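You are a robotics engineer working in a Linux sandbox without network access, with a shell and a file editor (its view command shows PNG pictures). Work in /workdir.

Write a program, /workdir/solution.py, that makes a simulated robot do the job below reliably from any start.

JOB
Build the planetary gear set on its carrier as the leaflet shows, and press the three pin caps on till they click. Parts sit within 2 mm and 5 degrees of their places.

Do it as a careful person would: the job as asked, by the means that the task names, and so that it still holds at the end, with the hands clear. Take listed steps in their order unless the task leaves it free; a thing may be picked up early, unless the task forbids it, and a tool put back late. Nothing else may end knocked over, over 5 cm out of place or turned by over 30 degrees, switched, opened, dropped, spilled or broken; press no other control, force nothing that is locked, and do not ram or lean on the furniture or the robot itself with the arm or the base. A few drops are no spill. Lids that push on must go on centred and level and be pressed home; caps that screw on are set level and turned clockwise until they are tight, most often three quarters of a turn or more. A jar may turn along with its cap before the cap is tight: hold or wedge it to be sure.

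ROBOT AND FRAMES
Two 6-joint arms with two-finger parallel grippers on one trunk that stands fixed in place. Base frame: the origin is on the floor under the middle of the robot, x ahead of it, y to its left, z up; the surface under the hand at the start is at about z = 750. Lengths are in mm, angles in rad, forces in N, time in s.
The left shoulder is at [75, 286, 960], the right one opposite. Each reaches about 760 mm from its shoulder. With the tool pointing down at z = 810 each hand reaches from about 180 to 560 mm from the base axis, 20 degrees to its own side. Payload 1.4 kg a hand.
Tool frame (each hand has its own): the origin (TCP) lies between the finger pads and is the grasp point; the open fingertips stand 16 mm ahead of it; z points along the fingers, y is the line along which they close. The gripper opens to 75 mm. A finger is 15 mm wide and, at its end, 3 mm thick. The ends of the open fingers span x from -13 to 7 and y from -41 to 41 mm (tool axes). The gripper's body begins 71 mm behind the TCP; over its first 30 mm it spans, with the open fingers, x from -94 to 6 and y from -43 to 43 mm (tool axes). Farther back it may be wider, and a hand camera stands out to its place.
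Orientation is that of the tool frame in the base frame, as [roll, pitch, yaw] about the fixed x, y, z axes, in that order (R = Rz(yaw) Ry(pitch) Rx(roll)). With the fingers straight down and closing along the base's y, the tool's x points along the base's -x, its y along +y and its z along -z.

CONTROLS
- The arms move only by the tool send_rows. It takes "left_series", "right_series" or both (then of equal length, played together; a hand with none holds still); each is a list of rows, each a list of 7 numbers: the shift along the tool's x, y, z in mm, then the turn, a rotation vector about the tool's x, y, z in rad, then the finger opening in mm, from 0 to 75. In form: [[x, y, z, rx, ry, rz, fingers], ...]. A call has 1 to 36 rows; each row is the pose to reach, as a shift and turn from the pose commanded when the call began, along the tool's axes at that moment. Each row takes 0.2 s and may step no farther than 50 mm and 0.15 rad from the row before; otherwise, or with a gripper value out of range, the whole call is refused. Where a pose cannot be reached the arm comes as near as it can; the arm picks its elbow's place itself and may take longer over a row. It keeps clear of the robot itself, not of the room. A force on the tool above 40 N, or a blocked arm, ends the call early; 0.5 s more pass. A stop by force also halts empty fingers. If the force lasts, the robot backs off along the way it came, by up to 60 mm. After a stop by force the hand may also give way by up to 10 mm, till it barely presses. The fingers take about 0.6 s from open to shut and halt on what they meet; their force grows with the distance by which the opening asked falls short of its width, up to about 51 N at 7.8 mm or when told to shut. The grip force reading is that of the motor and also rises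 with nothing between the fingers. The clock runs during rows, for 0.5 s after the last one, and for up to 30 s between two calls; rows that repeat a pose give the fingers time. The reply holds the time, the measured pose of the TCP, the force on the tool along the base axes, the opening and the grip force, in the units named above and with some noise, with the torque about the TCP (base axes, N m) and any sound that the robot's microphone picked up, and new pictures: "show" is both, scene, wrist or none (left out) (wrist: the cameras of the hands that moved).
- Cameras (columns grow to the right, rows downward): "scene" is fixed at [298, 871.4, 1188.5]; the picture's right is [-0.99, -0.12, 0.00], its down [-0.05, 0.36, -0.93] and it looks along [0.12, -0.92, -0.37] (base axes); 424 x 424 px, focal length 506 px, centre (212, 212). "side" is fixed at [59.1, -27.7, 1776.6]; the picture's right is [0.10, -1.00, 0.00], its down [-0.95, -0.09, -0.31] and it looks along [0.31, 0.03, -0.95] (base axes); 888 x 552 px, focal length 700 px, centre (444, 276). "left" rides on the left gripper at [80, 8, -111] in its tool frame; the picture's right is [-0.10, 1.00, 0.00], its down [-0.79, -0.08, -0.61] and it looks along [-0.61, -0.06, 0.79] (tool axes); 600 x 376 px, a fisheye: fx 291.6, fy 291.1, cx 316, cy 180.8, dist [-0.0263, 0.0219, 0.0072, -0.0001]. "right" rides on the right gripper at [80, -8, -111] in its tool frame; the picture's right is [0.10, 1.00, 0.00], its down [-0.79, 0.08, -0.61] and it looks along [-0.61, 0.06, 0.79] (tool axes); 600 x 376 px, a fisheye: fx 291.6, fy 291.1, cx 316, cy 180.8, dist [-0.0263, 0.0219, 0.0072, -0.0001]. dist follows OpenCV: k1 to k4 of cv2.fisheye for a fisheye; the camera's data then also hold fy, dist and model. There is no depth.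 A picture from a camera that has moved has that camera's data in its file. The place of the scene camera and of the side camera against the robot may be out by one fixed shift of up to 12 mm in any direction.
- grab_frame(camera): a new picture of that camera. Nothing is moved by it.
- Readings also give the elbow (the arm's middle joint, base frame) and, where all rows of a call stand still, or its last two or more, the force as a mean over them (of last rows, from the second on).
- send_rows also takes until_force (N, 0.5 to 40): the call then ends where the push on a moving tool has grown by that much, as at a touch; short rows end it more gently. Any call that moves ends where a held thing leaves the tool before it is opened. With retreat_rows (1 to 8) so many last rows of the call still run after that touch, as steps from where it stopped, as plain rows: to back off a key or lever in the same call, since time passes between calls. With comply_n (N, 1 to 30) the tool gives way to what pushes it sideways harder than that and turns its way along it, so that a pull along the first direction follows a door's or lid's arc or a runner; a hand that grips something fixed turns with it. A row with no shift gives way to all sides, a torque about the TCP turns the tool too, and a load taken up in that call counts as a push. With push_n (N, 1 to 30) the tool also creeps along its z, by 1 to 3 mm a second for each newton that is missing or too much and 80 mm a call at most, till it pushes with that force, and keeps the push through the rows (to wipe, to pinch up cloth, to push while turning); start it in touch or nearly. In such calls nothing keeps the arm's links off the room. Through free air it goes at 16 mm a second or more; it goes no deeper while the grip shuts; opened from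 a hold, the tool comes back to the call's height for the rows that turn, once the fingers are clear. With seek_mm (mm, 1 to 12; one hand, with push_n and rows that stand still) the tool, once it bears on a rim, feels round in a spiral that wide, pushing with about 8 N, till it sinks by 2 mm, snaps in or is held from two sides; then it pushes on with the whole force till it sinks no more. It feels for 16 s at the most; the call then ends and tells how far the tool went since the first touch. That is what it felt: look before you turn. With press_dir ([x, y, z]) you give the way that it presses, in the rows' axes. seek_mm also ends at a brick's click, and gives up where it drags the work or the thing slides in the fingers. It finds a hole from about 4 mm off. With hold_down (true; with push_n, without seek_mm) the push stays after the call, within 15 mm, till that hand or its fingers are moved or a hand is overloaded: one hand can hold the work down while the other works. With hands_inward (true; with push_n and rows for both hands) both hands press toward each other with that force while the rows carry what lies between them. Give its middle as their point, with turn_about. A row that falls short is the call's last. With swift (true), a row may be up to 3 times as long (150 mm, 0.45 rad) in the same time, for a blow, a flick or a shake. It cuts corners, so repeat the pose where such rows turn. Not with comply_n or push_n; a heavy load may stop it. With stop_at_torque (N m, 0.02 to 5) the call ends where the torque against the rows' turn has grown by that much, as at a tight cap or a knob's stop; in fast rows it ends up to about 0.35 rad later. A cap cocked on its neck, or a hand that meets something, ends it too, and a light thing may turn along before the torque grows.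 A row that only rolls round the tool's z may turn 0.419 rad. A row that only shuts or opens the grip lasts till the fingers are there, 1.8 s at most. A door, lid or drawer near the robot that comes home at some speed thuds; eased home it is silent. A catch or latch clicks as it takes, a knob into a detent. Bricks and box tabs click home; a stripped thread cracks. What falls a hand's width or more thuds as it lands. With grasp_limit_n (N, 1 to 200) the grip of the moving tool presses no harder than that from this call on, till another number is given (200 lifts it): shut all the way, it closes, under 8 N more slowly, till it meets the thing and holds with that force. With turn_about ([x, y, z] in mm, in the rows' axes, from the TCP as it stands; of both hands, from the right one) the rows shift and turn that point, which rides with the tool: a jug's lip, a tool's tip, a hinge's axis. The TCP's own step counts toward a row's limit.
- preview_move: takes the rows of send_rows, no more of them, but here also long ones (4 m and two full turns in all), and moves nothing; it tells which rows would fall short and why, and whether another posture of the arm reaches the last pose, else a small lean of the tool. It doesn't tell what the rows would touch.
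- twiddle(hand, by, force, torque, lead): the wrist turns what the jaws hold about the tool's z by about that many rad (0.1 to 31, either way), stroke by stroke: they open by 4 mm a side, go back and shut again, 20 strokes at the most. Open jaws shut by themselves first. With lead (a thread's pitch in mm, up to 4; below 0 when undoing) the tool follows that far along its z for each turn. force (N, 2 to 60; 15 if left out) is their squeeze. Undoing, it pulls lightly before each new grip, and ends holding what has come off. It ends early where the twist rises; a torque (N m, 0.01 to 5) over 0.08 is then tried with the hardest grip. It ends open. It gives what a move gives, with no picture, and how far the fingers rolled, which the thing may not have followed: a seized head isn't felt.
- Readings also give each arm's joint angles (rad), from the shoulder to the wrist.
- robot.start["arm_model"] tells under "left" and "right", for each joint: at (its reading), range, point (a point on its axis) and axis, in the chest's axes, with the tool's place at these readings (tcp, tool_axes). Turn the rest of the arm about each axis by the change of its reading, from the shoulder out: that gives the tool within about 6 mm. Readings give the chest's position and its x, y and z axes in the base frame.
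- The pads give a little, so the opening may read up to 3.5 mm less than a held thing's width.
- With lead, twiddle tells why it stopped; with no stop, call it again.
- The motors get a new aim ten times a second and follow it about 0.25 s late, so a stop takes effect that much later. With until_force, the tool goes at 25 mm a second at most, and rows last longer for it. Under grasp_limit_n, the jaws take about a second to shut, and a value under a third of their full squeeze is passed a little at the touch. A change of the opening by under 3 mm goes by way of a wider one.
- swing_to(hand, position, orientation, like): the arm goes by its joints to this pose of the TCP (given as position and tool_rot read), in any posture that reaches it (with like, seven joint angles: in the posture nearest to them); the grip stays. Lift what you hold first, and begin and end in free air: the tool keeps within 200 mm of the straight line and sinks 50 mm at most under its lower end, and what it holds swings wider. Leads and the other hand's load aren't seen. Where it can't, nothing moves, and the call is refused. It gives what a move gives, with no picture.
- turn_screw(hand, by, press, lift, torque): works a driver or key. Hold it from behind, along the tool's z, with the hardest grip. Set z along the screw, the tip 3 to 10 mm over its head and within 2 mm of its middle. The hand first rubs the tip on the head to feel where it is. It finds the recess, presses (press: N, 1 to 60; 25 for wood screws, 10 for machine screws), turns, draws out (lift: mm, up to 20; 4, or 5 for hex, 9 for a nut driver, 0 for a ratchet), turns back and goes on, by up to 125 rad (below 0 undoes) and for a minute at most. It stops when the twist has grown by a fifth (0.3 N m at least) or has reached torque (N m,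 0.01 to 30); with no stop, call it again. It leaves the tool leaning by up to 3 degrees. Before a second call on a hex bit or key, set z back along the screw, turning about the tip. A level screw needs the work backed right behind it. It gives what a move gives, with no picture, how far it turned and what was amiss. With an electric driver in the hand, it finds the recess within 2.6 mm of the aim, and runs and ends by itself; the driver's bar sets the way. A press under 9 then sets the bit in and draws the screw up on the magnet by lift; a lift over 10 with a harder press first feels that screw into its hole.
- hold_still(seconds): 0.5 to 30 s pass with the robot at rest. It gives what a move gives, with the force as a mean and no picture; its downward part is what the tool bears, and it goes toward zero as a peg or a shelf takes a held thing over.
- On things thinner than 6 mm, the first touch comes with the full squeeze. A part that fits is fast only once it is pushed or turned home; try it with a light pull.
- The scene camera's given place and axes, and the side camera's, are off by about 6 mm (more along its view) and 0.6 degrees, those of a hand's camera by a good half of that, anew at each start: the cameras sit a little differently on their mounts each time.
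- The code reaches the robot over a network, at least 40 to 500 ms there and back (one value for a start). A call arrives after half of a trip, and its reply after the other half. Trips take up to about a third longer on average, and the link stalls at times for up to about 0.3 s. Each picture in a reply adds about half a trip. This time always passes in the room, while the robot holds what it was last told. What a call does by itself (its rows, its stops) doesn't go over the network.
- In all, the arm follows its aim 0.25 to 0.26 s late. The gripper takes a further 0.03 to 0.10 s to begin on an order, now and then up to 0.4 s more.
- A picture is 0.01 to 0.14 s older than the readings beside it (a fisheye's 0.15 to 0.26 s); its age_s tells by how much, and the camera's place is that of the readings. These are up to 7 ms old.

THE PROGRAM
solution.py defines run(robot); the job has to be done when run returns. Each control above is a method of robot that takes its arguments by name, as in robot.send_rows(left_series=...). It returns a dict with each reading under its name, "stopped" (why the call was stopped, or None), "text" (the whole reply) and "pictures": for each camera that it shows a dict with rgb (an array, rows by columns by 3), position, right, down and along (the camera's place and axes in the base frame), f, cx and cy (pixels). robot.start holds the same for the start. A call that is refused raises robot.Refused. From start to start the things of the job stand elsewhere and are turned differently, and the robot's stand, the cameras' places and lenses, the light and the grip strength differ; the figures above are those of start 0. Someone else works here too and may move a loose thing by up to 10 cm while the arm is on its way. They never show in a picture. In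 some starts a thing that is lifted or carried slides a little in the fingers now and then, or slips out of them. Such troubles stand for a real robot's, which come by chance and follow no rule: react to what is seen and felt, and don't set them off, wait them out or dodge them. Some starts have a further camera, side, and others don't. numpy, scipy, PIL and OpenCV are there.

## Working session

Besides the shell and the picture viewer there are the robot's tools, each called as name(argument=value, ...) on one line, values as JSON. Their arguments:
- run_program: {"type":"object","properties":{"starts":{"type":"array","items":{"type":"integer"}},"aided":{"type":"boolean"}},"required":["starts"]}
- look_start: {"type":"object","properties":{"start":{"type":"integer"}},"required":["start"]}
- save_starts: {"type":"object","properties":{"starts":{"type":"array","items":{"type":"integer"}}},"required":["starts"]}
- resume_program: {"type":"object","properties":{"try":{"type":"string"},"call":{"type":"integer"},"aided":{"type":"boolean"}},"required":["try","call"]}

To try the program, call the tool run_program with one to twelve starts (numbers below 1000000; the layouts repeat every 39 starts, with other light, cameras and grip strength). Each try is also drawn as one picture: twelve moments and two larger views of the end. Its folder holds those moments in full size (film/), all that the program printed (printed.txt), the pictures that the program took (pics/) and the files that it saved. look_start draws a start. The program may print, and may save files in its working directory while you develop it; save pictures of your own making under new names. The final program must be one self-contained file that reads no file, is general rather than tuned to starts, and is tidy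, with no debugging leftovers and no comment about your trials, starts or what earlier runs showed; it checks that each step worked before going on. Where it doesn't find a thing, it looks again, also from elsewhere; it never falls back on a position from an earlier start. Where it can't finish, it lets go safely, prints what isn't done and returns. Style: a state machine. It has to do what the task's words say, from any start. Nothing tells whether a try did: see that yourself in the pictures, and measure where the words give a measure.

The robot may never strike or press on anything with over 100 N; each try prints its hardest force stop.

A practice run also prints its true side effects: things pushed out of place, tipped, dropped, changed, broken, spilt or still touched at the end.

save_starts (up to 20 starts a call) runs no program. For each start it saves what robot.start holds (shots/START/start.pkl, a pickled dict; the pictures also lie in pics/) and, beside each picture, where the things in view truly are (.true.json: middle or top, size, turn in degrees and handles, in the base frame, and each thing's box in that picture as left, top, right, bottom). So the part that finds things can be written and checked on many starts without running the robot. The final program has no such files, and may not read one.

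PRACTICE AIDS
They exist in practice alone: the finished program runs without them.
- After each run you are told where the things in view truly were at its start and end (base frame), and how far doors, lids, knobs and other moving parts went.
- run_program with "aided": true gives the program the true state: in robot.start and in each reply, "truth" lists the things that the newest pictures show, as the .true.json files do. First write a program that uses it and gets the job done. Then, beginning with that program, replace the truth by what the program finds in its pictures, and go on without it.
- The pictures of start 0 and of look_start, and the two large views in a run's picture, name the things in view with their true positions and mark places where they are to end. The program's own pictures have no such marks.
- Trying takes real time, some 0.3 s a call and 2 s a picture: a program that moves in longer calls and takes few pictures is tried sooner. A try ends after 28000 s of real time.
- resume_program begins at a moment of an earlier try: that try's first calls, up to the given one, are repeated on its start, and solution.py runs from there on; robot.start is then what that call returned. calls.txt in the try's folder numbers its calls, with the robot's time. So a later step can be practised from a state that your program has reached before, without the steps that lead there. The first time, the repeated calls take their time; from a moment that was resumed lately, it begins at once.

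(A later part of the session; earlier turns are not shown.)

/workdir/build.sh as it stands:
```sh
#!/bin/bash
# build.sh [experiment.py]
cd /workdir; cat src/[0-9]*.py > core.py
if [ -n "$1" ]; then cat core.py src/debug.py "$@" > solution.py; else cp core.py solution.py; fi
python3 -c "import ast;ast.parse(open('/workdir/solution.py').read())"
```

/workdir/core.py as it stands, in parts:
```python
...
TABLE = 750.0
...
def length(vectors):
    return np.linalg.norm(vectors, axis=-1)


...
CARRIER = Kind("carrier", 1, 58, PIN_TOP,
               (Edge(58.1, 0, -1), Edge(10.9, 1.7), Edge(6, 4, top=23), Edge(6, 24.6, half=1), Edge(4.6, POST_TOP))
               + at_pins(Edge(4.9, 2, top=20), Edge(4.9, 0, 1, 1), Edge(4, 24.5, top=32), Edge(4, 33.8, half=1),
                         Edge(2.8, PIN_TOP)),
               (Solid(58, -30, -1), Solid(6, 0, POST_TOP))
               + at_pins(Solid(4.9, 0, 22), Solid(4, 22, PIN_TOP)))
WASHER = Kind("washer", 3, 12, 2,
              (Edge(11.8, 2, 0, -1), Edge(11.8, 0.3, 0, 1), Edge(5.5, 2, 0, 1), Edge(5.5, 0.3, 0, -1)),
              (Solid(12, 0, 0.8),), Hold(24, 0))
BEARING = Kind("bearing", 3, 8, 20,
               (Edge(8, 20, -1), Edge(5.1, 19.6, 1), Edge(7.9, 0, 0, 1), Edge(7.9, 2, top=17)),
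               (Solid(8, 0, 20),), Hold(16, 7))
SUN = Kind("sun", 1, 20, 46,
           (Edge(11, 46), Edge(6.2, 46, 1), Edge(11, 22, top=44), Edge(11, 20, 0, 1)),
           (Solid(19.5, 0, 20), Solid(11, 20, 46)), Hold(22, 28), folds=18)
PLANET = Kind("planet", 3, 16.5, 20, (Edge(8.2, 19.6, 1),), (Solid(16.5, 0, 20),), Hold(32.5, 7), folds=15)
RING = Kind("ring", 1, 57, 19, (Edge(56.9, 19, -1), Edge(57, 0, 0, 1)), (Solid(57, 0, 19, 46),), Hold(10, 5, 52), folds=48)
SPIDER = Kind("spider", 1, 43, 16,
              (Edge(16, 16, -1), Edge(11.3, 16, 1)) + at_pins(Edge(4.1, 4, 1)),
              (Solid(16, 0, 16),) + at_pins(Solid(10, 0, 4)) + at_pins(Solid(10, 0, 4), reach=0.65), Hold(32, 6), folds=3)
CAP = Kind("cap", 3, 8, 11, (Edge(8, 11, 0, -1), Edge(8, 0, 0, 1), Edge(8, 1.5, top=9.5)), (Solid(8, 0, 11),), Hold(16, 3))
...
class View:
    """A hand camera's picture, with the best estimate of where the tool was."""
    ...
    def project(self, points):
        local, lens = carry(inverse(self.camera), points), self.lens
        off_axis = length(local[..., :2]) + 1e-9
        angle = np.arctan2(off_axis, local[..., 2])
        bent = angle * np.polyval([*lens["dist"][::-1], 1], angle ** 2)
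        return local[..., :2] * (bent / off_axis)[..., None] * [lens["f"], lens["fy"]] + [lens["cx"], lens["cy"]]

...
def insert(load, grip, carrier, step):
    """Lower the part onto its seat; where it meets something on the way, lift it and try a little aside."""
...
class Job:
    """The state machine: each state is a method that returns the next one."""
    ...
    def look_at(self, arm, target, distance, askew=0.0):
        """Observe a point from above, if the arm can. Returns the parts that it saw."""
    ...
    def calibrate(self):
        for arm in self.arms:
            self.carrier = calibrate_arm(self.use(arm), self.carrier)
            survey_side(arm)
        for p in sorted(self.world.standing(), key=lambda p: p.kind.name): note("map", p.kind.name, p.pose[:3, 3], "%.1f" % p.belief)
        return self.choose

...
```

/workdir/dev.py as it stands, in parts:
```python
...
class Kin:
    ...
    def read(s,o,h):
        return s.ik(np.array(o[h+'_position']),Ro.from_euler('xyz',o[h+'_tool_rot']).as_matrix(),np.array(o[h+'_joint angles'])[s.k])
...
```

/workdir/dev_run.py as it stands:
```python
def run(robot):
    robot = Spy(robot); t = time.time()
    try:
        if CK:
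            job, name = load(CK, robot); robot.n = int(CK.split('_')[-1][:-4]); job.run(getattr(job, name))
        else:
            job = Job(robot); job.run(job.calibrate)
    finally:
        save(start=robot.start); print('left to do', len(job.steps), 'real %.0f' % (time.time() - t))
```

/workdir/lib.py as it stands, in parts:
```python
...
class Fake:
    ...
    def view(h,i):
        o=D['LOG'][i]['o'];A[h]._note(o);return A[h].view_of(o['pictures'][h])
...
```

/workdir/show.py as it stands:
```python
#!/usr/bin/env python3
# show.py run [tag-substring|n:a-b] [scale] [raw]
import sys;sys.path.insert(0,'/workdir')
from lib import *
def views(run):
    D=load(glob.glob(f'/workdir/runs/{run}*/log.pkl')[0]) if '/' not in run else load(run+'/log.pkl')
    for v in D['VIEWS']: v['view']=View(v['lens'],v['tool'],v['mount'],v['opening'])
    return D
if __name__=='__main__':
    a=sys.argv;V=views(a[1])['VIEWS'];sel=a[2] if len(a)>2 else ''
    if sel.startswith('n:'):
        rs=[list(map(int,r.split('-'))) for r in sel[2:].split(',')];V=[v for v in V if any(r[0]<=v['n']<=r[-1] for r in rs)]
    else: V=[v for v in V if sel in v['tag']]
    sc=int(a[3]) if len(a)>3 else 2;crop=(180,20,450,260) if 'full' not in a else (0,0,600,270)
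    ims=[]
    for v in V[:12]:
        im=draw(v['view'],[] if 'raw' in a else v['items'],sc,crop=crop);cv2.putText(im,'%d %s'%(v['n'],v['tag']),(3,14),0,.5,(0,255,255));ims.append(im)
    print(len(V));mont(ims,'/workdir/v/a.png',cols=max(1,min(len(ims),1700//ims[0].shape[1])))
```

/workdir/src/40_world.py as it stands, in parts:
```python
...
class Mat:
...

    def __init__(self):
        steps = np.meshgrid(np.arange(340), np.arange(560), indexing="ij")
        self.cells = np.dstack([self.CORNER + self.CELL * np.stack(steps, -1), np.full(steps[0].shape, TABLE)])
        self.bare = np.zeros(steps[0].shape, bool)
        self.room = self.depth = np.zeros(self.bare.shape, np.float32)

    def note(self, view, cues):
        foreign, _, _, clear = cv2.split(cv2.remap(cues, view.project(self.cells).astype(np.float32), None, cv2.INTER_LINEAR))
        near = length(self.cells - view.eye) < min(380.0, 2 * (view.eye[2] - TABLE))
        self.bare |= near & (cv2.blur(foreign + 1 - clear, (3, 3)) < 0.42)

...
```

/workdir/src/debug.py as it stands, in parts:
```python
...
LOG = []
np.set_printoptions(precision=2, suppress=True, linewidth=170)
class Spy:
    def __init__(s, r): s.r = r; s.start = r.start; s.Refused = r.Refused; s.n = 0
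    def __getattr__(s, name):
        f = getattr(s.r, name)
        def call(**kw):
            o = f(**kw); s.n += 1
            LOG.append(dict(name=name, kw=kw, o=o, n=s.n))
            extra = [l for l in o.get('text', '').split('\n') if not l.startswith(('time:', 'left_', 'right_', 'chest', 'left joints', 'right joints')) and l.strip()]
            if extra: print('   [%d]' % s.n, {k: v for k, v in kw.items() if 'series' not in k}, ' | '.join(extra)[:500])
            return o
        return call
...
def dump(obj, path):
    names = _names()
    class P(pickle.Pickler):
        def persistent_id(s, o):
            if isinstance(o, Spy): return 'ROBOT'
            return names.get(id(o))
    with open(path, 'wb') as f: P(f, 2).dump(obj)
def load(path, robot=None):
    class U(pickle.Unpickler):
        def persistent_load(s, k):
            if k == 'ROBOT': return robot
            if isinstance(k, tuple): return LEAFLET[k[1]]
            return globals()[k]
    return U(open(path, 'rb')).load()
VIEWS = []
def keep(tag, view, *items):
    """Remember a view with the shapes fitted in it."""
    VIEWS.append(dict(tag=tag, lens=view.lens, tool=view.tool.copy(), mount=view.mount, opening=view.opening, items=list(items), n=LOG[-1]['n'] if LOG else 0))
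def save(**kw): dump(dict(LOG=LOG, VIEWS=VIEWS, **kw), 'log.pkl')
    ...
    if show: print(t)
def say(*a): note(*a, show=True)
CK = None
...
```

```bash
cd /workdir && ls -la --time-style=full-iso runs/014_start0 | head -60; head -20 runs/014_start0/calls.txt; ls runs; ls -la --time-style=full-iso runs/006_start*/log.pkl runs/006_start*/printed.txt runs/006_start*/film.png; ls runs/014_start0/pics | wc -l; df -h /workdir
```

```text
total 359668
drwxr-xr-x  4 agent agent      4096 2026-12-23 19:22:26.879860084 +0000 .
drwxr-xr-x 15 agent agent      4096 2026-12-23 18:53:10.203776104 +0000 ..
-rw-r--r--  1 agent agent     13656 1970-01-01 00:00:00.000000000 +0000 calls.txt
-rw-r--r--  1 agent agent   7285616 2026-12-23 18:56:45.579786400 +0000 ck_119.pkl
-rw-r--r--  1 agent agent   7291259 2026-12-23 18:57:02.563787212 +0000 ck_131.pkl
-rw-r--r--  1 agent agent   7292092 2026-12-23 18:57:45.023789242 +0000 ck_150.pkl
-rw-r--r--  1 agent agent   7296677 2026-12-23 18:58:02.955790099 +0000 ck_162.pkl
-rw-r--r--  1 agent agent   7297450 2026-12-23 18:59:00.903792870 +0000 ck_186.pkl
-rw-r--r--  1 agent agent   7300955 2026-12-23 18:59:21.055793833 +0000 ck_199.pkl
-rw-r--r--  1 agent agent   7301726 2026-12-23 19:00:18.487796579 +0000 ck_216.pkl
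-rw-r--r--  1 agent agent   7305405 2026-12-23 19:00:51.763798169 +0000 ck_230.pkl
-rw-r--r--  1 agent agent   7306220 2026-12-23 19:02:16.347802213 +0000 ck_249.pkl
-rw-r--r--  1 agent agent   7311043 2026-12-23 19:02:52.511803942 +0000 ck_263.pkl
-rw-r--r--  1 agent agent   7311877 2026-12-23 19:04:23.223808279 +0000 ck_281.pkl
-rw-r--r--  1 agent agent   7316963 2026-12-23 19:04:58.679809974 +0000 ck_295.pkl
-rw-r--r--  1 agent agent   7317526 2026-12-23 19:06:11.595813459 +0000 ck_311.pkl
-rw-r--r--  1 agent agent   7319610 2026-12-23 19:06:39.807814808 +0000 ck_324.pkl
-rw-r--r--  1 agent agent   7319754 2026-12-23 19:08:20.063819601 +0000 ck_342.pkl
-rw-r--r--  1 agent agent   7320801 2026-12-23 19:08:45.215820803 +0000 ck_356.pkl
-rw-r--r--  1 agent agent   7320946 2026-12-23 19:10:10.151824864 +0000 ck_378.pkl
-rw-r--r--  1 agent agent   7322887 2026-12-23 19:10:29.191825774 +0000 ck_391.pkl
-rw-r--r--  1 agent agent   7323044 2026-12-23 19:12:27.079831410 +0000 ck_416.pkl
-rw-r--r--  1 agent agent   7325227 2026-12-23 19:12:47.615832392 +0000 ck_430.pkl
-rw-r--r--  1 agent agent   7325368 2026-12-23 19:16:37.215843368 +0000 ck_463.pkl
-rw-r--r--  1 agent agent   7367263 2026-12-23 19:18:21.335848346 +0000 ck_509.pkl
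-rw-r--r--  1 agent agent   7375072 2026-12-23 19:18:32.319848871 +0000 ck_514.pkl
-rw-r--r--  1 agent agent   7381362 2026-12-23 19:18:46.895849567 +0000 ck_520.pkl
-rw-r--r--  1 agent agent   7421371 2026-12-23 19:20:15.071853783 +0000 ck_565.pkl
-rw-r--r--  1 agent agent   7464672 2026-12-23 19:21:35.731857639 +0000 ck_614.pkl
-rw-r--r--  1 agent agent   7469620 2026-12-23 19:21:44.847858075 +0000 ck_619.pkl
-rw-r--r--  1 agent agent   6225819 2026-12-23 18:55:06.975781686 +0000 ck_70.pkl
-rw-r--r--  1 agent agent   7278868 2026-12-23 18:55:28.947782737 +0000 ck_83.pkl
drwxr-xr-x  2 agent agent      4096 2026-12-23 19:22:26.827860082 +0000 film
-rw-r--r--  1 agent agent   1319835 1970-01-01 00:00:00.000000000 +0000 film.png
-rw-r--r--  1 agent agent 155249873 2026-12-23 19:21:46.875858172 +0000 log.pkl
-rw-r--r--  1 agent agent     32922 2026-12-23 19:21:44.855280373 +0000 notes.txt
drwxr-xr-x  2 agent agent     20480 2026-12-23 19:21:43.543607848 +0000 pics
-rw-r--r--  1 agent agent      3132 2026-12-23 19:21:46.875858172 +0000 printed.txt
-rw-r--r--  1 agent agent     71005 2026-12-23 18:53:10.210006526 +0000 solution.py
1 2.0 s send_rows
2 3.8 s send_rows
3 4.6 s send_rows
4 6.2 s send_rows
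5 7.0 s send_rows
6 10.1 s send_rows
7 10.9 s send_rows
8 16.0 s send_rows
9 16.7 s send_rows
10 20.9 s send_rows
11 21.7 s send_rows
12 24.6 s send_rows
13 25.4 s send_rows
14 28.5 s send_rows
15 29.3 s send_rows
16 31.8 s send_rows
17 32.5 s send_rows
18 35.3 s send_rows
19 36.1 s send_rows
20 39.1 s send_rows
003_start0
004_start11
005_start11
006_start2
006_start9
007_start0
008_start0
009_start0
010_start0
011_start0
012_start0
013_start0
014_start0
-rw-r--r-- 1 agent agent  1314454 1970-01-01 00:00:00.000000000 +0000 runs/006_start2/film.png
-rw-r--r-- 1 agent agent 26554826 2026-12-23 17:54:33.167607968 +0000 runs/006_start2/log.pkl
-rw-r--r-- 1 agent agent     3543 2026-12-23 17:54:32.095607916 +0000 runs/006_start2/printed.txt
-rw-r--r-- 1 agent agent  1354445 1970-01-01 00:00:00.000000000 +0000 runs/006_start9/film.png
-rw-r--r-- 1 agent agent 25873541 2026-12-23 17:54:35.179608064 +0000 runs/006_start9/log.pkl
-rw-r--r-- 1 agent agent     3499 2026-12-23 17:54:34.055608010 +0000 runs/006_start9/printed.txt
376
Filesystem      Size  Used Avail Use% Mounted on
/dev/vda        252G  2.9G   79G   4% /
```

```bash
cd /workdir && sed -n '/^72 STATE/,/^188/p' runs/014_start0/notes.txt | head -120
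```

```text
72 STATE pick
72 STEP 0 washer [398.56 -78.84] right lean 20 pick 30 put 50 cost 4.7 
74 pregrasp washer [ 1.16  1.17 -1.02] 0.67 1.00
75 descend [-0.06 -1.17 21.47] [ 0.09 -0.2   0.11] lead [-0.16 -0.91 -3.  ] lag 0.0 [-0.5  0.5  0.6] 0.4
76 descend [-0.66 -0.57 11.57] [-0.33  0.29  0.14] lead [ 0.48 -0.69 -0.1 ] lag 0.0 [-0.2 -0.3  1. ] 0.7
77 descend [ 1.04 -0.07 10.67] [-0.15  0.2   0.11] lead [-0.76 -0.79 -1.77] lag 1.7 [-1.   0.   0.4] 0.6
78 descend [0.44 0.23 7.57] [ 0.12 -0.25 -0.  ] lead [-0.89 -1.04 -5.67] lag 5.6 [-1.1 -0.2  3. ] 0.6
79 descend [ 1.04 -0.37  7.27] [ 0.17 -0.35 -0.12] lead [ -1.49  -0.44 -12.37] lag 12.3 [-2.7 -0.8  8.8] 0.6
79 table touched at 1.27
80 gripped 22.3 [3.46 0.76 1.25] held [ 6.54  0.   17.6 ]
83 held [ 0.31 -0.18 -0.41] [ 0.07 -0.33 -0.02] 0.51 0.87
83 STATE place
85 held [0.11 0.05 0.01] [-0.26  0.55  0.08] 0.47 0.87
85 carrier [-0.31  1.4   1.17] [ 0.18 -0.03  0.12] 0.74 0.79
86 descend [-1.17 -1.24  0.3 ] [-0.54  0.28 -0.03] lead [-0.68  1.45  2.43] lag 0.0 [1.7 0.  0. ] 0.4
87 held [0.06 0.04 0.08] [-0.04  0.35  0.02] 0.45 0.87
87 carrier [-0.65  0.77  0.35] [ 0.03 -0.04  0.14] 0.74 0.78
88 descend [-0.88 -0.39 39.98] [-0.18 -0.01 -0.05] lead [0.19 1.37 1.38] lag 1.0 [ 3.5  4.1 -0.4] 0.1
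89 descend [ 0.52  1.41 37.58] [-0.06 -0.31  0.01] lead [-0.6  -0.16 -3.22] lag 5.6 [1.4 0.8 0.3] 0.1
90 descend [ 0.92  0.51 29.08] [-0.08 -0.43 -0.08] lead [-1.    0.74 -1.72] lag 4.1 [-3.3 -4.1 -0.1] 0.1
91 descend [ 1.22  0.91 26.18] [ 0.01 -0.51  0.14] lead [-1.3   0.34 -5.82] lag 8.2 [1.  2.1 2.9] 0.1
92 descend [ 1.02  0.71 25.38] [ 0.23 -0.69  0.26] lead [ -1.1    0.54 -12.02] lag 14.4 [-1.7 -3.3  3.3] 0.1
93 descend [ 0.72  1.11 25.48] [ 0.09 -0.58  0.26] lead [ -0.8    0.14 -19.12] lag 21.5 [0.4 0.4 6.5] 0.1
93   lowered to 22.5 [ 0.43  1.26 22.54] [0.4 0.4 6.5]
94 held [ 0.78  0.33 -0.11] [ 0.21  0.37 -0.09] 0.62 0.89
94 carrier [ 0.49 -0.21 -0.98] [ 0.05  0.07 -0.15] 0.70 0.83
96 descend [-0.19  0.04 28.33] [-0.16  0.37 -0.06] lead [-0.36  0.37 -0.88] lag 1.2 [-0.9 -0.5  0.4] 0.2
97 descend [-0.19  0.14 26.93] [ 0.28 -0.   -0.17] lead [-0.23  0.24 -6.48] lag 6.8 [-1.7 -0.6  1.1] 0.2
98 descend [ 0.31  0.24 26.63] [ 0.46 -0.15 -0.17] lead [ -0.73   0.14 -13.18] lag 13.5 [-0.7 -0.9  4.3] 0.2
98   lowered to 23.6 [ 0.05  0.38 23.74] [-0.7 -0.9  4.3]
99 held [ 0.05 -0.   -0.02] [-0.07  0.05  0.03] 0.71 0.89
99 carrier [ 0.93 -0.55  0.26] [ 0.02  0.05 -0.13] 0.70 0.82
101 descend [-1.08 -0.21 31.1 ] [ 0.    0.16 -0.05] lead [ 1.12  0.55 -2.5 ] lag 2.3 [-4.2 -4.3  0.4] 0.2
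102 descend [-0.28  0.29 26.8 ] [-0.35  0.1   0.09] lead [ 1.08  0.2  -1.67] lag 1.5 [1.6 1.7 1.1] 0.6
103 descend [-0.98  0.89 26.3 ] [-0.2  -0.17  0.11] lead [ 1.78 -0.4  -8.17] lag 8.0 [-5.2 -6.1  1.6] 0.6
104 descend [-0.38 -0.01 26.  ] [-0.11 -0.24  0.06] lead [  1.18   0.5  -14.87] lag 14.7 [-4.5 -3.6  5.3] 0.6
104   lowered to 23.0 [-0.66  0.16 23.  ] [-4.5 -3.6  5.3]
105 held [-0.03 -0.03 -0.03] [ 0.02  0.14 -0.01] 0.55 0.89
105 carrier [-0.02 -0.03  0.03] [-0.08 -0.09  0.05] 0.72 0.82
107 descend [-0.49  0.09 28.68] [-0.27  0.19  0.39] lead [1.12 1.13 3.41] lag 1.7 [-0.9 -0.9  0.1] 0.4
108 descend [ 0.11  0.79 24.78] [ 0.12 -0.14 -0.18] lead [0.86 0.37 0.31] lag 4.8 [ 0.2  0.9 -0.3] 0.4
109 descend [ 0.71  1.09 20.28] [ 0.19 -0.34 -0.22] lead [ 0.26  0.07 -2.19] lag 7.3 [ 0.1  0.8 -0.4] 0.4
110 descend [0.11 0.69 9.78] [-0.03 -0.15 -0.22] lead [0.86 0.47 1.31] lag 3.8 [ 0.  -0.1  0.2] 0.4
111 descend [0.21 1.09 4.58] [-0.03 -0.15 -0.22] lead [ 0.76  0.07 -0.49] lag 5.6 [1.1 1.  1. ] 0.4
112 descend [0.61 1.39 4.08] [ 0.28 -0.41 -0.22] lead [ 0.36 -0.23 -4.57] lag 9.7 [-3.4 -1.7  0.7] 0.4
113 descend [0.71 1.39 4.28] [ 0.19 -0.34 -0.22] lead [ 0.26 -0.23 -8.84] lag 13.9 [0.7 3.  3.3] 0.4
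114 descend [0.51 0.99 3.48] [ 0.41 -0.52 -0.34] lead [  0.46   0.17 -12.32] lag 17.4 [-1.8 -2.1  4.4] 0.4
115 descend [0.01 1.69 3.78] [ 0.28 -0.41 -0.16] lead [  0.96  -0.53 -16.1 ] lag 21.2 [-1.1 -1.2  5.2] 0.4
115   lowered to 0.8 [-0.05  1.72  0.82] [-1.1 -1.2  5.2]
118 STATE check
119 STATE choose
119 STATE inspect
121 STATE pick
121 STEP 1 washer [ 334.52 -229.55] right lean 10 pick 60 put 110 cost 3.9 
123 pregrasp washer [ 0.26 -0.32 -0.65] 0.75 1.00
124 descend [ 0.22  1.03 20.11] [-0.24 -0.17 -0.08] lead [-1.03  0.32 -1.49] lag 2.4 [ 0.  -2.   0.8] 0.6
125 descend [ 0.02  0.73 13.01] [-0.03 -0.03  0.46] lead [-0.98 -0.1  -1.39] lag 2.3 [0.7 0.5 0.3] 0.6
126 descend [-0.98 -0.57  9.81] [-0.1   0.08  0.35] lead [ 0.01  0.68 -2.2 ] lag 3.1 [-0.3 -0.2  0.6] 0.6
127 descend [-1.78 -0.27  7.51] [ 0.21  0.16 -0.19] lead [ 1.5   0.78 -6.9 ] lag 7.8 [-2.1  0.2  6.3] 0.6
127 table touched at 1.51
128 gripped 22.3 [-1.66  0.39  1.31] held [ 2.14  0.   18.45]
131 held [-0.28 -0.15  0.54] [-0.21  0.89  0.02] 0.61 0.78
131 STATE place
133 held [0.32 0.13 0.09] [-0.08  0.06  0.02] 0.80 0.79
133 carrier [-1.07  0.8   0.52] [0.22 0.27 0.18] 0.69 0.83
134 descend [-0.12 -1.14  3.04] [-0.46 -0.14  0.12] lead [0.19 0.15 0.12] lag 0.0 [2.9 3.5 0.2] 0.1
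135 descend [-1.02 -0.84 -0.76] [-0.5  -0.04  0.36] lead [1.17 0.65 0.88] lag 0.0 [2.1 1.3 0.3] 0.2
136 held [ 0.38 -0.17 -0.44] [ 0.1  -0.6  -0.02] 0.73 0.81
136 carrier [-0.    0.01  0.34] [-0.01  0.1  -0.08] 0.69 0.75
137 descend [ 0.42  1.59 42.07] [ 0.25 -0.16  0.34] lead [-0.07 -1.36 -2.11] lag 3.1 [4.4 4.1 0.4] 0.2
138 descend [-0.88 -1.61 34.47] [-0.03  0.1  -0.07] lead [0.94 0.73 2.41] lag 0.0 [ 0.8  0.8 -1. ] -0.3
139 descend [-0.38 -1.01 30.17] [-0.01  0.05 -0.19] lead [ 0.44  0.13 -0.29] lag 2.7 [ 0.7  0.7 -0.3] -0.3
140 descend [ 0.62 -1.11 25.57] [ 0.05 -0.11 -0.33] lead [-0.56  0.23 -2.69] lag 5.1 [-1.1  0.4  0.7] -0.3
141 descend [-0.48 -0.91 16.27] [ 0.05 -0.11 -0.1 ] lead [ 0.54  0.03 -0.39] lag 2.8 [-0.5 -1.6 -0.3] -0.3
142 descend [ 0.12 -0.91  9.67] [-0.06  0.03 -0.19] lead [-0.06  0.03 -0.79] lag 3.2 [1.5 0.8 0.6] -0.3
143 descend [ 0.02 -1.51  3.77] [ 0.03 -0.06 -0.32] lead [ 0.04  0.63 -1.89] lag 4.3 [-2.7 -2.9  0.2] -0.3
144 descend [ 0.52 -0.11  3.57] [ 0.07 -0.17 -0.22] lead [-0.46 -0.77 -5.46] lag 7.9 [1.8 2.  3. ] -0.3
145 descend [ 0.62 -0.11  3.57] [ 0.07 -0.17 -0.34] lead [-0.56 -0.77 -9.03] lag 11.4 [1.6 2.1 1.8] -0.3
146 descend [ 1.02 -0.61  3.47] [ 0.29 -0.27 -0.36] lead [ -0.96  -0.27 -12.5 ] lag 14.9 [1.5 2.2 3.3] -0.3
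146   lowered to 0.5 [ 1.01 -0.57  0.55] [1.5 2.2 3.3]
149 STATE check
150 STATE choose
150 STATE inspect
152 STATE pick
152 STEP 2 washer [ 470.81 -174.82] right lean 10 pick 20 put 80 cost 3.5 
154 pregrasp washer [ 0.98  1.25 -0.85] 0.79 1.00
155 descend [-0.53 -0.55 21.2 ] [-0.03 -0.14 -0.  ] lead [ 0.16 -0.29 -2.6 ] lag 0.0 [ 2.   0.4 -0.5] 0.6
156 descend [-0.13 -0.75 14.8 ] [-0.07 -0.03  0.17] lead [ 0.13  0.29 -3.2 ] lag 0.6 [-0.1 -0.2  0.4] 0.5
157 descend [ 0.57 -0.05  8.6 ] [-0.17  0.24  0.17] lead [-0.48  0.12 -2.8 ] lag 0.2 [0.  0.3 0.6] 0.6
158 descend [ 0.67 -0.35  8.3 ] [-0.09  0.2   0.06] lead [-0.58  0.42 -9.5 ] lag 6.9 [-1.   0.6  4.3] 0.6
158 table touched at 2.30
159 gripped 22.3 [ 1.99 -0.79  2.52] held [ 3.71  0.   18.87]
162 held [-1.09 -0.11  0.54] [-0.13  0.85  0.04] 0.71 0.83
162 STATE place
164 held [ 0.81  0.25 -0.51] [ 0.57 -0.69 -0.13] 0.92 0.84
164 carrier [-0.95  1.22  0.8 ] [ 0.09  0.08 -0.14] 0.77 0.56
165 descend [-0.54 -1.72  3.37] [-0.22  0.04  0.37] lead [-0.09  0.13  0.23] lag 0.0 [ 1.1  0.8 -0.1] 0.2
166 descend [ 0.06 -0.92  0.47] [-0.22  0.04  0.25] lead [-0.32  0.53 -0.24] lag 0.5 [-0.2 -0.6 -1. ] -0.3
167 held [ 0.03  0.01 -0.16] [ 0.2  -0.23 -0.05] 0.77 0.84
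167 carrier [-0.11  0.3   0.08] [ 0.15  0.24 -0.13] 0.78 0.43
168 descend [-0.3   0.42 41.7 ] [ 0.02 -0.27 -0.13] lead [-0.14 -0.66 -2.34] lag 2.0 [-0.2  0.7  0.2] -0.1
169 descend [ 1.    0.42 40.1 ] [ 0.14 -0.29 -0.02] lead [-1.23 -0.95 -3.44] lag 3.1 [-0.5  0.9  0.7] -0.1
170 descend [-0.6  -1.88 31.  ] [-0.16 -0.01 -0.04] lead [-0.33  1.06 -1.34] lag 1.0 [0.7 1.4 0.8] 0.3
171 descend [-0.1   0.92 26.1 ] [ 0.02 -0.27  0.1 ] lead [-0.83 -1.74 -3.44] lag 3.1 [3.6 3.5 1.6] 0.3
172 descend [ 0.    0.52 25.2 ] [ 0.48 -0.64 -0.  ] lead [-0.93 -1.34 -9.54] lag 9.2 [-1.4 -1.4  1.7] 0.3
173 descend [ 0.4   0.32 25.1 ] [ 0.28 -0.49  0.02] lead [ -1.33  -1.14 -16.44] lag 16.1 [-0.1  0.8  4.5] 0.3
173   lowered to 22.1 [ 0.16  0.48 22.19] [-0.1  0.8  4.5]
174 held [-0.15 -0.    0.19] [0.04 0.12 0.  ] 0.62 0.84
174 carrier [ 0.84 -0.49 -0.51] [-0.03  0.07 -0.2 ] 0.72 0.46
176 descend [-0.92 -1.04 27.23] [-0.34  0.41  0.04] lead [-0.29  0.07 -0.18] lag 0.0 [-2.  -2.  -0.7] -0.1
177 descend [-0.62  0.36 21.83] [-0.09  0.2  -0.04] lead [ 0.06 -0.61 -1.78] lag 1.6 [ 0.7  0.2 -0.3] -0.2
178 descend [-0.62  0.26 14.93] [0.01 0.06 0.06] lead [ 0.06 -0.51 -1.88] lag 1.7 [1.  0.2 0.9] -0.2
179 descend [-0.72 -0.24  7.63] [ 0.01  0.06 -0.05] lead [ 0.16 -0.01 -1.58] lag 1.4 [0.1 1.3 0.8] -0.2
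180 descend [-0.22  0.36  3.83] [ 0.11 -0.01 -0.06] lead [-0.34 -0.61 -4.78] lag 4.6 [0.9 1.1 1.9] -0.2
181 descend [-0.62  0.66  3.53] [ 0.26 -0.15  0.04] lead [ 0.06 -0.91 -8.32] lag 8.1 [-1.5 -1.7  2.1] -0.2
182 descend [0.08 0.16 3.83] [ 0.11 -0.01 -0.12] lead [ -0.64  -0.41 -12.15] lag 12.0 [2.5 2.7 5.4] -0.2
182   lowered to 0.8 [0.05 0.19 0.86] [2.5 2.7 5.4]
185 STATE check
186 STATE choose
186 STATE inspect
```

```bash
cd /workdir && ls runs/014_start0/pics | head -12; cat runs/014_start0/pics/002_left.json 2>/dev/null | head -c 900; ls runs/014_start0/pics | grep -c json; du -sh runs/014_start0/pics; cat e1.py | head -30; free -m; python3 - <<'E'
import sys;sys.path.insert(0,'/workdir')
from show import *
D=views('014')
for l in D['LOG'][:8]: print(l['n'],l['name'],list(l['o'].get('pictures',{}).keys()),[ (k,type(v).__name__) for k,v in l['o'].get('pictures',{}).get('left',{}).items()])
E
```

```text
000_left.json
000_left.png
000_right.json
000_right.png
000_scene.json
000_scene.png
000_side.json
000_side.png
003_left.json
003_left.png
006_left.json
006_left.png
188
58M	runs/014_start0/pics
def run(robot):
    robot=Spy(robot);W=World();A={h:Arm(robot,h,W) for h in HANDS};S=[]
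    def cam(h,at,heading,lean):
        R=tool_axes(heading*DEG,lean*DEG);return frame(R,np.array(at)-R@W.mounts[h][:3,3])
    def park(h):
        s=1 if h=='left' else -1
        A[h].travel(frame(tool_axes(s*30*DEG,10*DEG),[280,s*420,1000]),980)
    def shot(h,T,tag):
        a=A[h]
        if a.slack(T)<.03: print('skip',h,tag,T[:3,3],a.angles_for(T));return
        a.travel(T,880);v,sh=a.look();S.append((h,tag,len(LOG)-1));print(h,tag,T[:3,3],a.pose[:3,3]-T[:3,3],a.angles)
    park('right')
    for h in HANDS:
        c=None;s=1 if h=='left' else -1
        for at in ([300,65,1080],[300,0,1060],[260,130,1080],[340,100,1080]):
            T=cam(h,at,-s*20,8)
            if A[h].slack(T)<.03: print('no',h,at,A[h].angles_for(T));continue
            A[h].travel(T,950);v,sh=A[h].look();S.append((h,'find',len(LOG)-1))
            f=detect(TopView(v,[420,65],170),[CARRIER]);print(h,at,[(x.pose[:3,3],x.support) for k,x in f])
            if f: c=f[0][1].pose[:3,3];break
        if c is None: c=np.array([420,65,780.])
        d=c-A[h].chain.base;b=np.arctan2(d[1],d[0])/DEG
        for dh,lean,dist in ((0,10,200),(45,10,200),(-45,10,200),(30,30,200),(-30,30,200),(0,20,160),(80,5,220),(-80,5,220)):
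            off=(lean+17)*DEG
            shot(h,cam(h,c-polar(dist*np.sin(off),(b+dh)*DEG,-dist*np.cos(off)),b+dh,lean),'dance')
        for y in ((60,240,420) if h=='left' else (0,-160,-330)):
            for x,lean in ((150,0),(255,0),(350,8),(395,25)):
                shot(h,cam(h,[x,y,1000],0,lean),'survey')
        park(h)
    save(S=S,start=robot.start)
               total        used        free      shared  buff/cache   available
Mem:            3984         365        3166          13         675        3618
Swap:              0           0           0
1 send_rows [] []
2 send_rows [] []
3 send_rows ['left'] [('position', 'ndarray'), ('right', 'ndarray'), ('down', 'ndarray'), ('along', 'ndarray'), ('f', 'float'), ('cx', 'float'), ('cy', 'float'), ('fy', 'float'), ('dist', 'ndarray'), ('model', 'str'), ('age_s', 'float'), ('rgb', 'ndarray')]
4 send_rows [] []
5 send_rows ['left'] [('position', 'ndarray'), ('right', 'ndarray'), ('down', 'ndarray'), ('along', 'ndarray'), ('f', 'float'), ('cx', 'float'), ('cy', 'float'), ('fy', 'float'), ('dist', 'ndarray'), ('model', 'str'), ('age_s', 'float'), ('rgb', 'ndarray')]
6 send_rows [] []
7 send_rows ['left'] [('position', 'ndarray'), ('right', 'ndarray'), ('down', 'ndarray'), ('along', 'ndarray'), ('f', 'float'), ('cx', 'float'), ('cy', 'float'), ('fy', 'float'), ('dist', 'ndarray'), ('model', 'str'), ('age_s', 'float'), ('rgb', 'ndarray')]
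8 send_rows [] []
```

```bash
cd /workdir && ls runs/014_start0/pics | grep png | tr '\n' ' ' | head -c 1500; python3 - <<'E'
import sys;sys.path.insert(0,'/workdir')
from show import *
D=views('014')
print()
print([l['n'] for l in D['LOG'] if l['o'].get('pictures')][:40])
o=D['LOG'][2]['o'];print(o['text']); print((cv2.imread('runs/014_start0/pics/003_left.png')[...,::-1]==o['pictures']['left']['rgb']).all())
E
```

```text
000_left.png 000_right.png 000_scene.png 000_side.png 003_left.png 006_left.png 008_left.png 011_left.png 013_left.png 016_left.png 019_left.png 021_left.png 024_left.png 026_left.png 029_left.png 031_left.png 034_left.png 036_left.png 039_left.png 041_left.png 044_left.png 046_left.png 050_right.png 053_right.png 055_right.png 058_right.png 060_right.png 063_right.png 066_right.png 068_right.png 071_right.png 073_right.png 076_right.png 078_right.png 081_right.png 083_right.png 086_right.png 088_right.png 091_right.png 093_right.png 104_right.png 107_right.png 109_right.png 118_right.png 124_right.png 131_right.png 148_right.png 150_right.png 152_right.png 161_right.png 164_right.png 167_right.png 183_right.png 185_right.png 188_right.png 196_right.png 199_right.png 202_right.png 210_right.png 223_right.png 225_right.png 228_right.png 237_right.png 240_right.png 243_right.png 256_right.png 259_left.png 262_left.png 271_left.png 273_left.png 277_left.png 292_left.png 295_right.png 297_right.png 307_right.png 309_right.png 312_right.png 326_right.png 329_left.png 332_left.png 341_left.png 343_left.png 345_left.png 358_left.png 360_left.png 362_left.png 372_left.png 374_left.png 376_left.png 391_left.png 394_right.png 396_right.png 406_right.png 408_right.png 411_right.png 416_right.png 429_right.png 431_right.png 433_right.png 442_right.png 444_right.png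 448_right.png 455_right.png 469_right.png 472_left.png 474_left.png 483_left.png 486_left.png 488_left.png 493_left.png 497_
[3, 5, 7, 9, 11, 13, 15, 17, 19, 21, 23, 25, 27, 29, 31, 33, 35, 37, 40, 42, 44, 46, 48, 50, 52, 54, 56, 58, 60, 62, 64, 66, 68, 70, 72, 74, 83, 85, 87, 94]
time: 4.6
left_position: [359.5, 92.9, 968.5]
left_tool_rot: [3.142, 0.086, 2.568]
left_contact_force: [-1.4, -0.2, -1.6]
left_mean force: [-1.43, 0.87, -0.58]
left_torque: [0.0, -0.02, 0.0]
left_width: 74.9
left_grasp_force: 0.1
left_joint angles: [0.602, 0.454, 0.0, 1.3, 1.304, 1.574, 0.028]
left_elbow: [171.9, 222.9, 1196.9]
right_position: [280.9, -418.4, 1001.6]
right_tool_rot: [-3.14, 0.173, 2.618]
right_contact_force: [0.7, 0.1, -0.6]
right_mean force: [1.02, -0.07, 0.4]
right_torque: [-0.03, -0.01, -0.01]
right_width: 74.9
right_grasp_force: 0.1
right_joint angles: [-0.492, -0.07, 0.0, 1.792, 1.248, 1.578, 0.031]
right_elbow: [61.0, -300.9, 1223.0]
left joints allow a turn about the tool's z of: [2.094, -2.094]
chest position: [-0.0, -0.1, 960.0]
chest axes: [[1.0, 0.0, 0.0], [0.0, 1.0, 0.0], [0.0, 0.0, 1.0]]
True
```

```bash
cd /workdir && python3 - <<'E'
import re
p='src/debug.py';s=open(p).read()
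s=s.replace("""            LOG.append(dict(name=name, kw=kw, o=o, n=s.n))
""","""            for pic in o.get('pictures', {}).values(): pic['sum'] = int(pic['rgb'].sum(dtype=np.int64))
            LOG.append(dict(name=name, kw=kw, o=dict(o, pictures={k: bare(v) for k, v in o.get('pictures', {}).items()}), n=s.n, t=time.time()))
""")
s=s.replace("class Spy:","def bare(lens): return {k: v for k, v in lens.items() if k != 'rgb'}\nclass Spy:")
s=s.replace("lens=view.lens,","lens=bare(view.lens),")
s=s.replace("' | '.join(extra)[:500])","' | '.join(extra)[:200])").replace("if extra: print('   [%d]' % s.n,","if extra: note('   ',")
s=s.replace("def say(*a): note(*a, show=True)","def say(*a): note('*', *a)")
open(p,'w').write(s)
p='src/40_world.py';s=open(p).read()
s=s.replace("""
    def __init__(self):
        steps = np.meshgrid(np.arange(340), np.arange(560), indexing="ij")
        self.cells = np.dstack([self.CORNER + self.CELL * np.stack(steps, -1), np.full(steps[0].shape, TABLE)])
        self.bare = np.zeros(steps[0].shape, bool)
""","""    CELLS = np.dstack([CORNER + CELL * np.dstack(np.mgrid[:340, :560]), np.full((340, 560), TABLE)])

    def __init__(self):
        self.bare = np.zeros(self.CELLS.shape[:2], bool)
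""").replace("view.project(self.cells).astype(np.float32), None, cv2.INTER_LINEAR))\n        near = length(self.cells - view.eye)","view.project(self.CELLS).astype(np.float32), None, cv2.INTER_LINEAR))\n        near = length(self.CELLS - view.eye)")
open(p,'w').write(s)
p='show.py';s=open(p).read()
s=s.replace("""    D=load(glob.glob(f'/workdir/runs/{run}*/log.pkl')[0]) if '/' not in run else load(run+'/log.pkl')
    for v in D['VIEWS']: v['view']=View(v['lens'],v['tool'],v['mount'],v['opening'])
    return D
""","""    d=run if '/' in run else (glob.glob(f'/workdir/runs/{run}')+glob.glob(f'/workdir/runs/{run}*'))[0]
    D=load(d+'/log.pkl');D['dir']=d;D['startno']=int(d.split('start')[-1].split('_')[0])
    if not os.path.exists(d+'/index.pkl'):
        pickle.dump({int(cv2.imread(f).sum(dtype=np.int64)):f for f in glob.glob(d+'/pics/*.png')},open(d+'/index.pkl','wb'))
    idx=pickle.load(open(d+'/index.pkl','rb'))
    D['VIEWS']=[Lazy(v,file=idx.get(v['lens'].get('sum'))) for v in D['VIEWS']];D['idx']=idx
    return D
class Lazy(dict):
    def __missing__(v,k):
        if k!='view': raise KeyError(k)
        lens=v['lens'] if 'rgb' in v['lens'] else dict(v['lens'],rgb=cv2.imread(v['file'])[...,::-1])
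        return View(lens,v['tool'],v['mount'],v['opening'])
""")
open(p,'w').write(s)
p='dev_run.py';s=open(p).read()
s=s.replace("save(start=robot.start)","save(start=dict(robot.start, pictures={k: bare(v) for k, v in robot.start['pictures'].items()}))")
open(p,'w').write(s)
E
cat > e5.py <<'E'
import glob, json
NAMES={'pinion washer':WASHER,'needle bearing':BEARING,'planet pinion':PLANET,'sun pinion':SUN,'ring gear':RING,'carrier spider':SPIDER,'pin cap':CAP,'planet carrier':CARRIER}
def checkpoint(*a): pass
def run(robot):
    robot = Spy(robot); t = time.time()
    s=int(os.getcwd().split('start')[-1]); th={}
    for f in glob.glob(f'/workdir/shots/{s%39}/pics/*.true.json'):
        for x in json.load(open(f))['things']:
            if x['name'] in NAMES: th[tuple(x['centre'])]=NAMES[x['name']]
    job = Job(robot)
    try:
        job.calibrate()
        off=job.carrier.place-[c for c,k in th.items() if k is CARRIER][0][:2]
        for c,k in sorted(th.items(),key=lambda e:e[0][1]):
            if k is CARRIER: continue
            try: job.look_at(job.arms[int(c[1]<20)],np.array([*(off+c[:2]),TABLE]),215); VIEWS[-1]['tag']='inspect '+k.name
            except Setback as e: note('SETBACK',e)
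    finally:
        save(start=dict(robot.start, pictures={k: bare(v) for k, v in robot.start['pictures'].items()}),world=job.world); print('real %.0f' % (time.time() - t))
E
./build.sh e5.py; rm runs/014_start0/ck_{1,2,3,5,6}??.pkl
```

```text
(no output)
```

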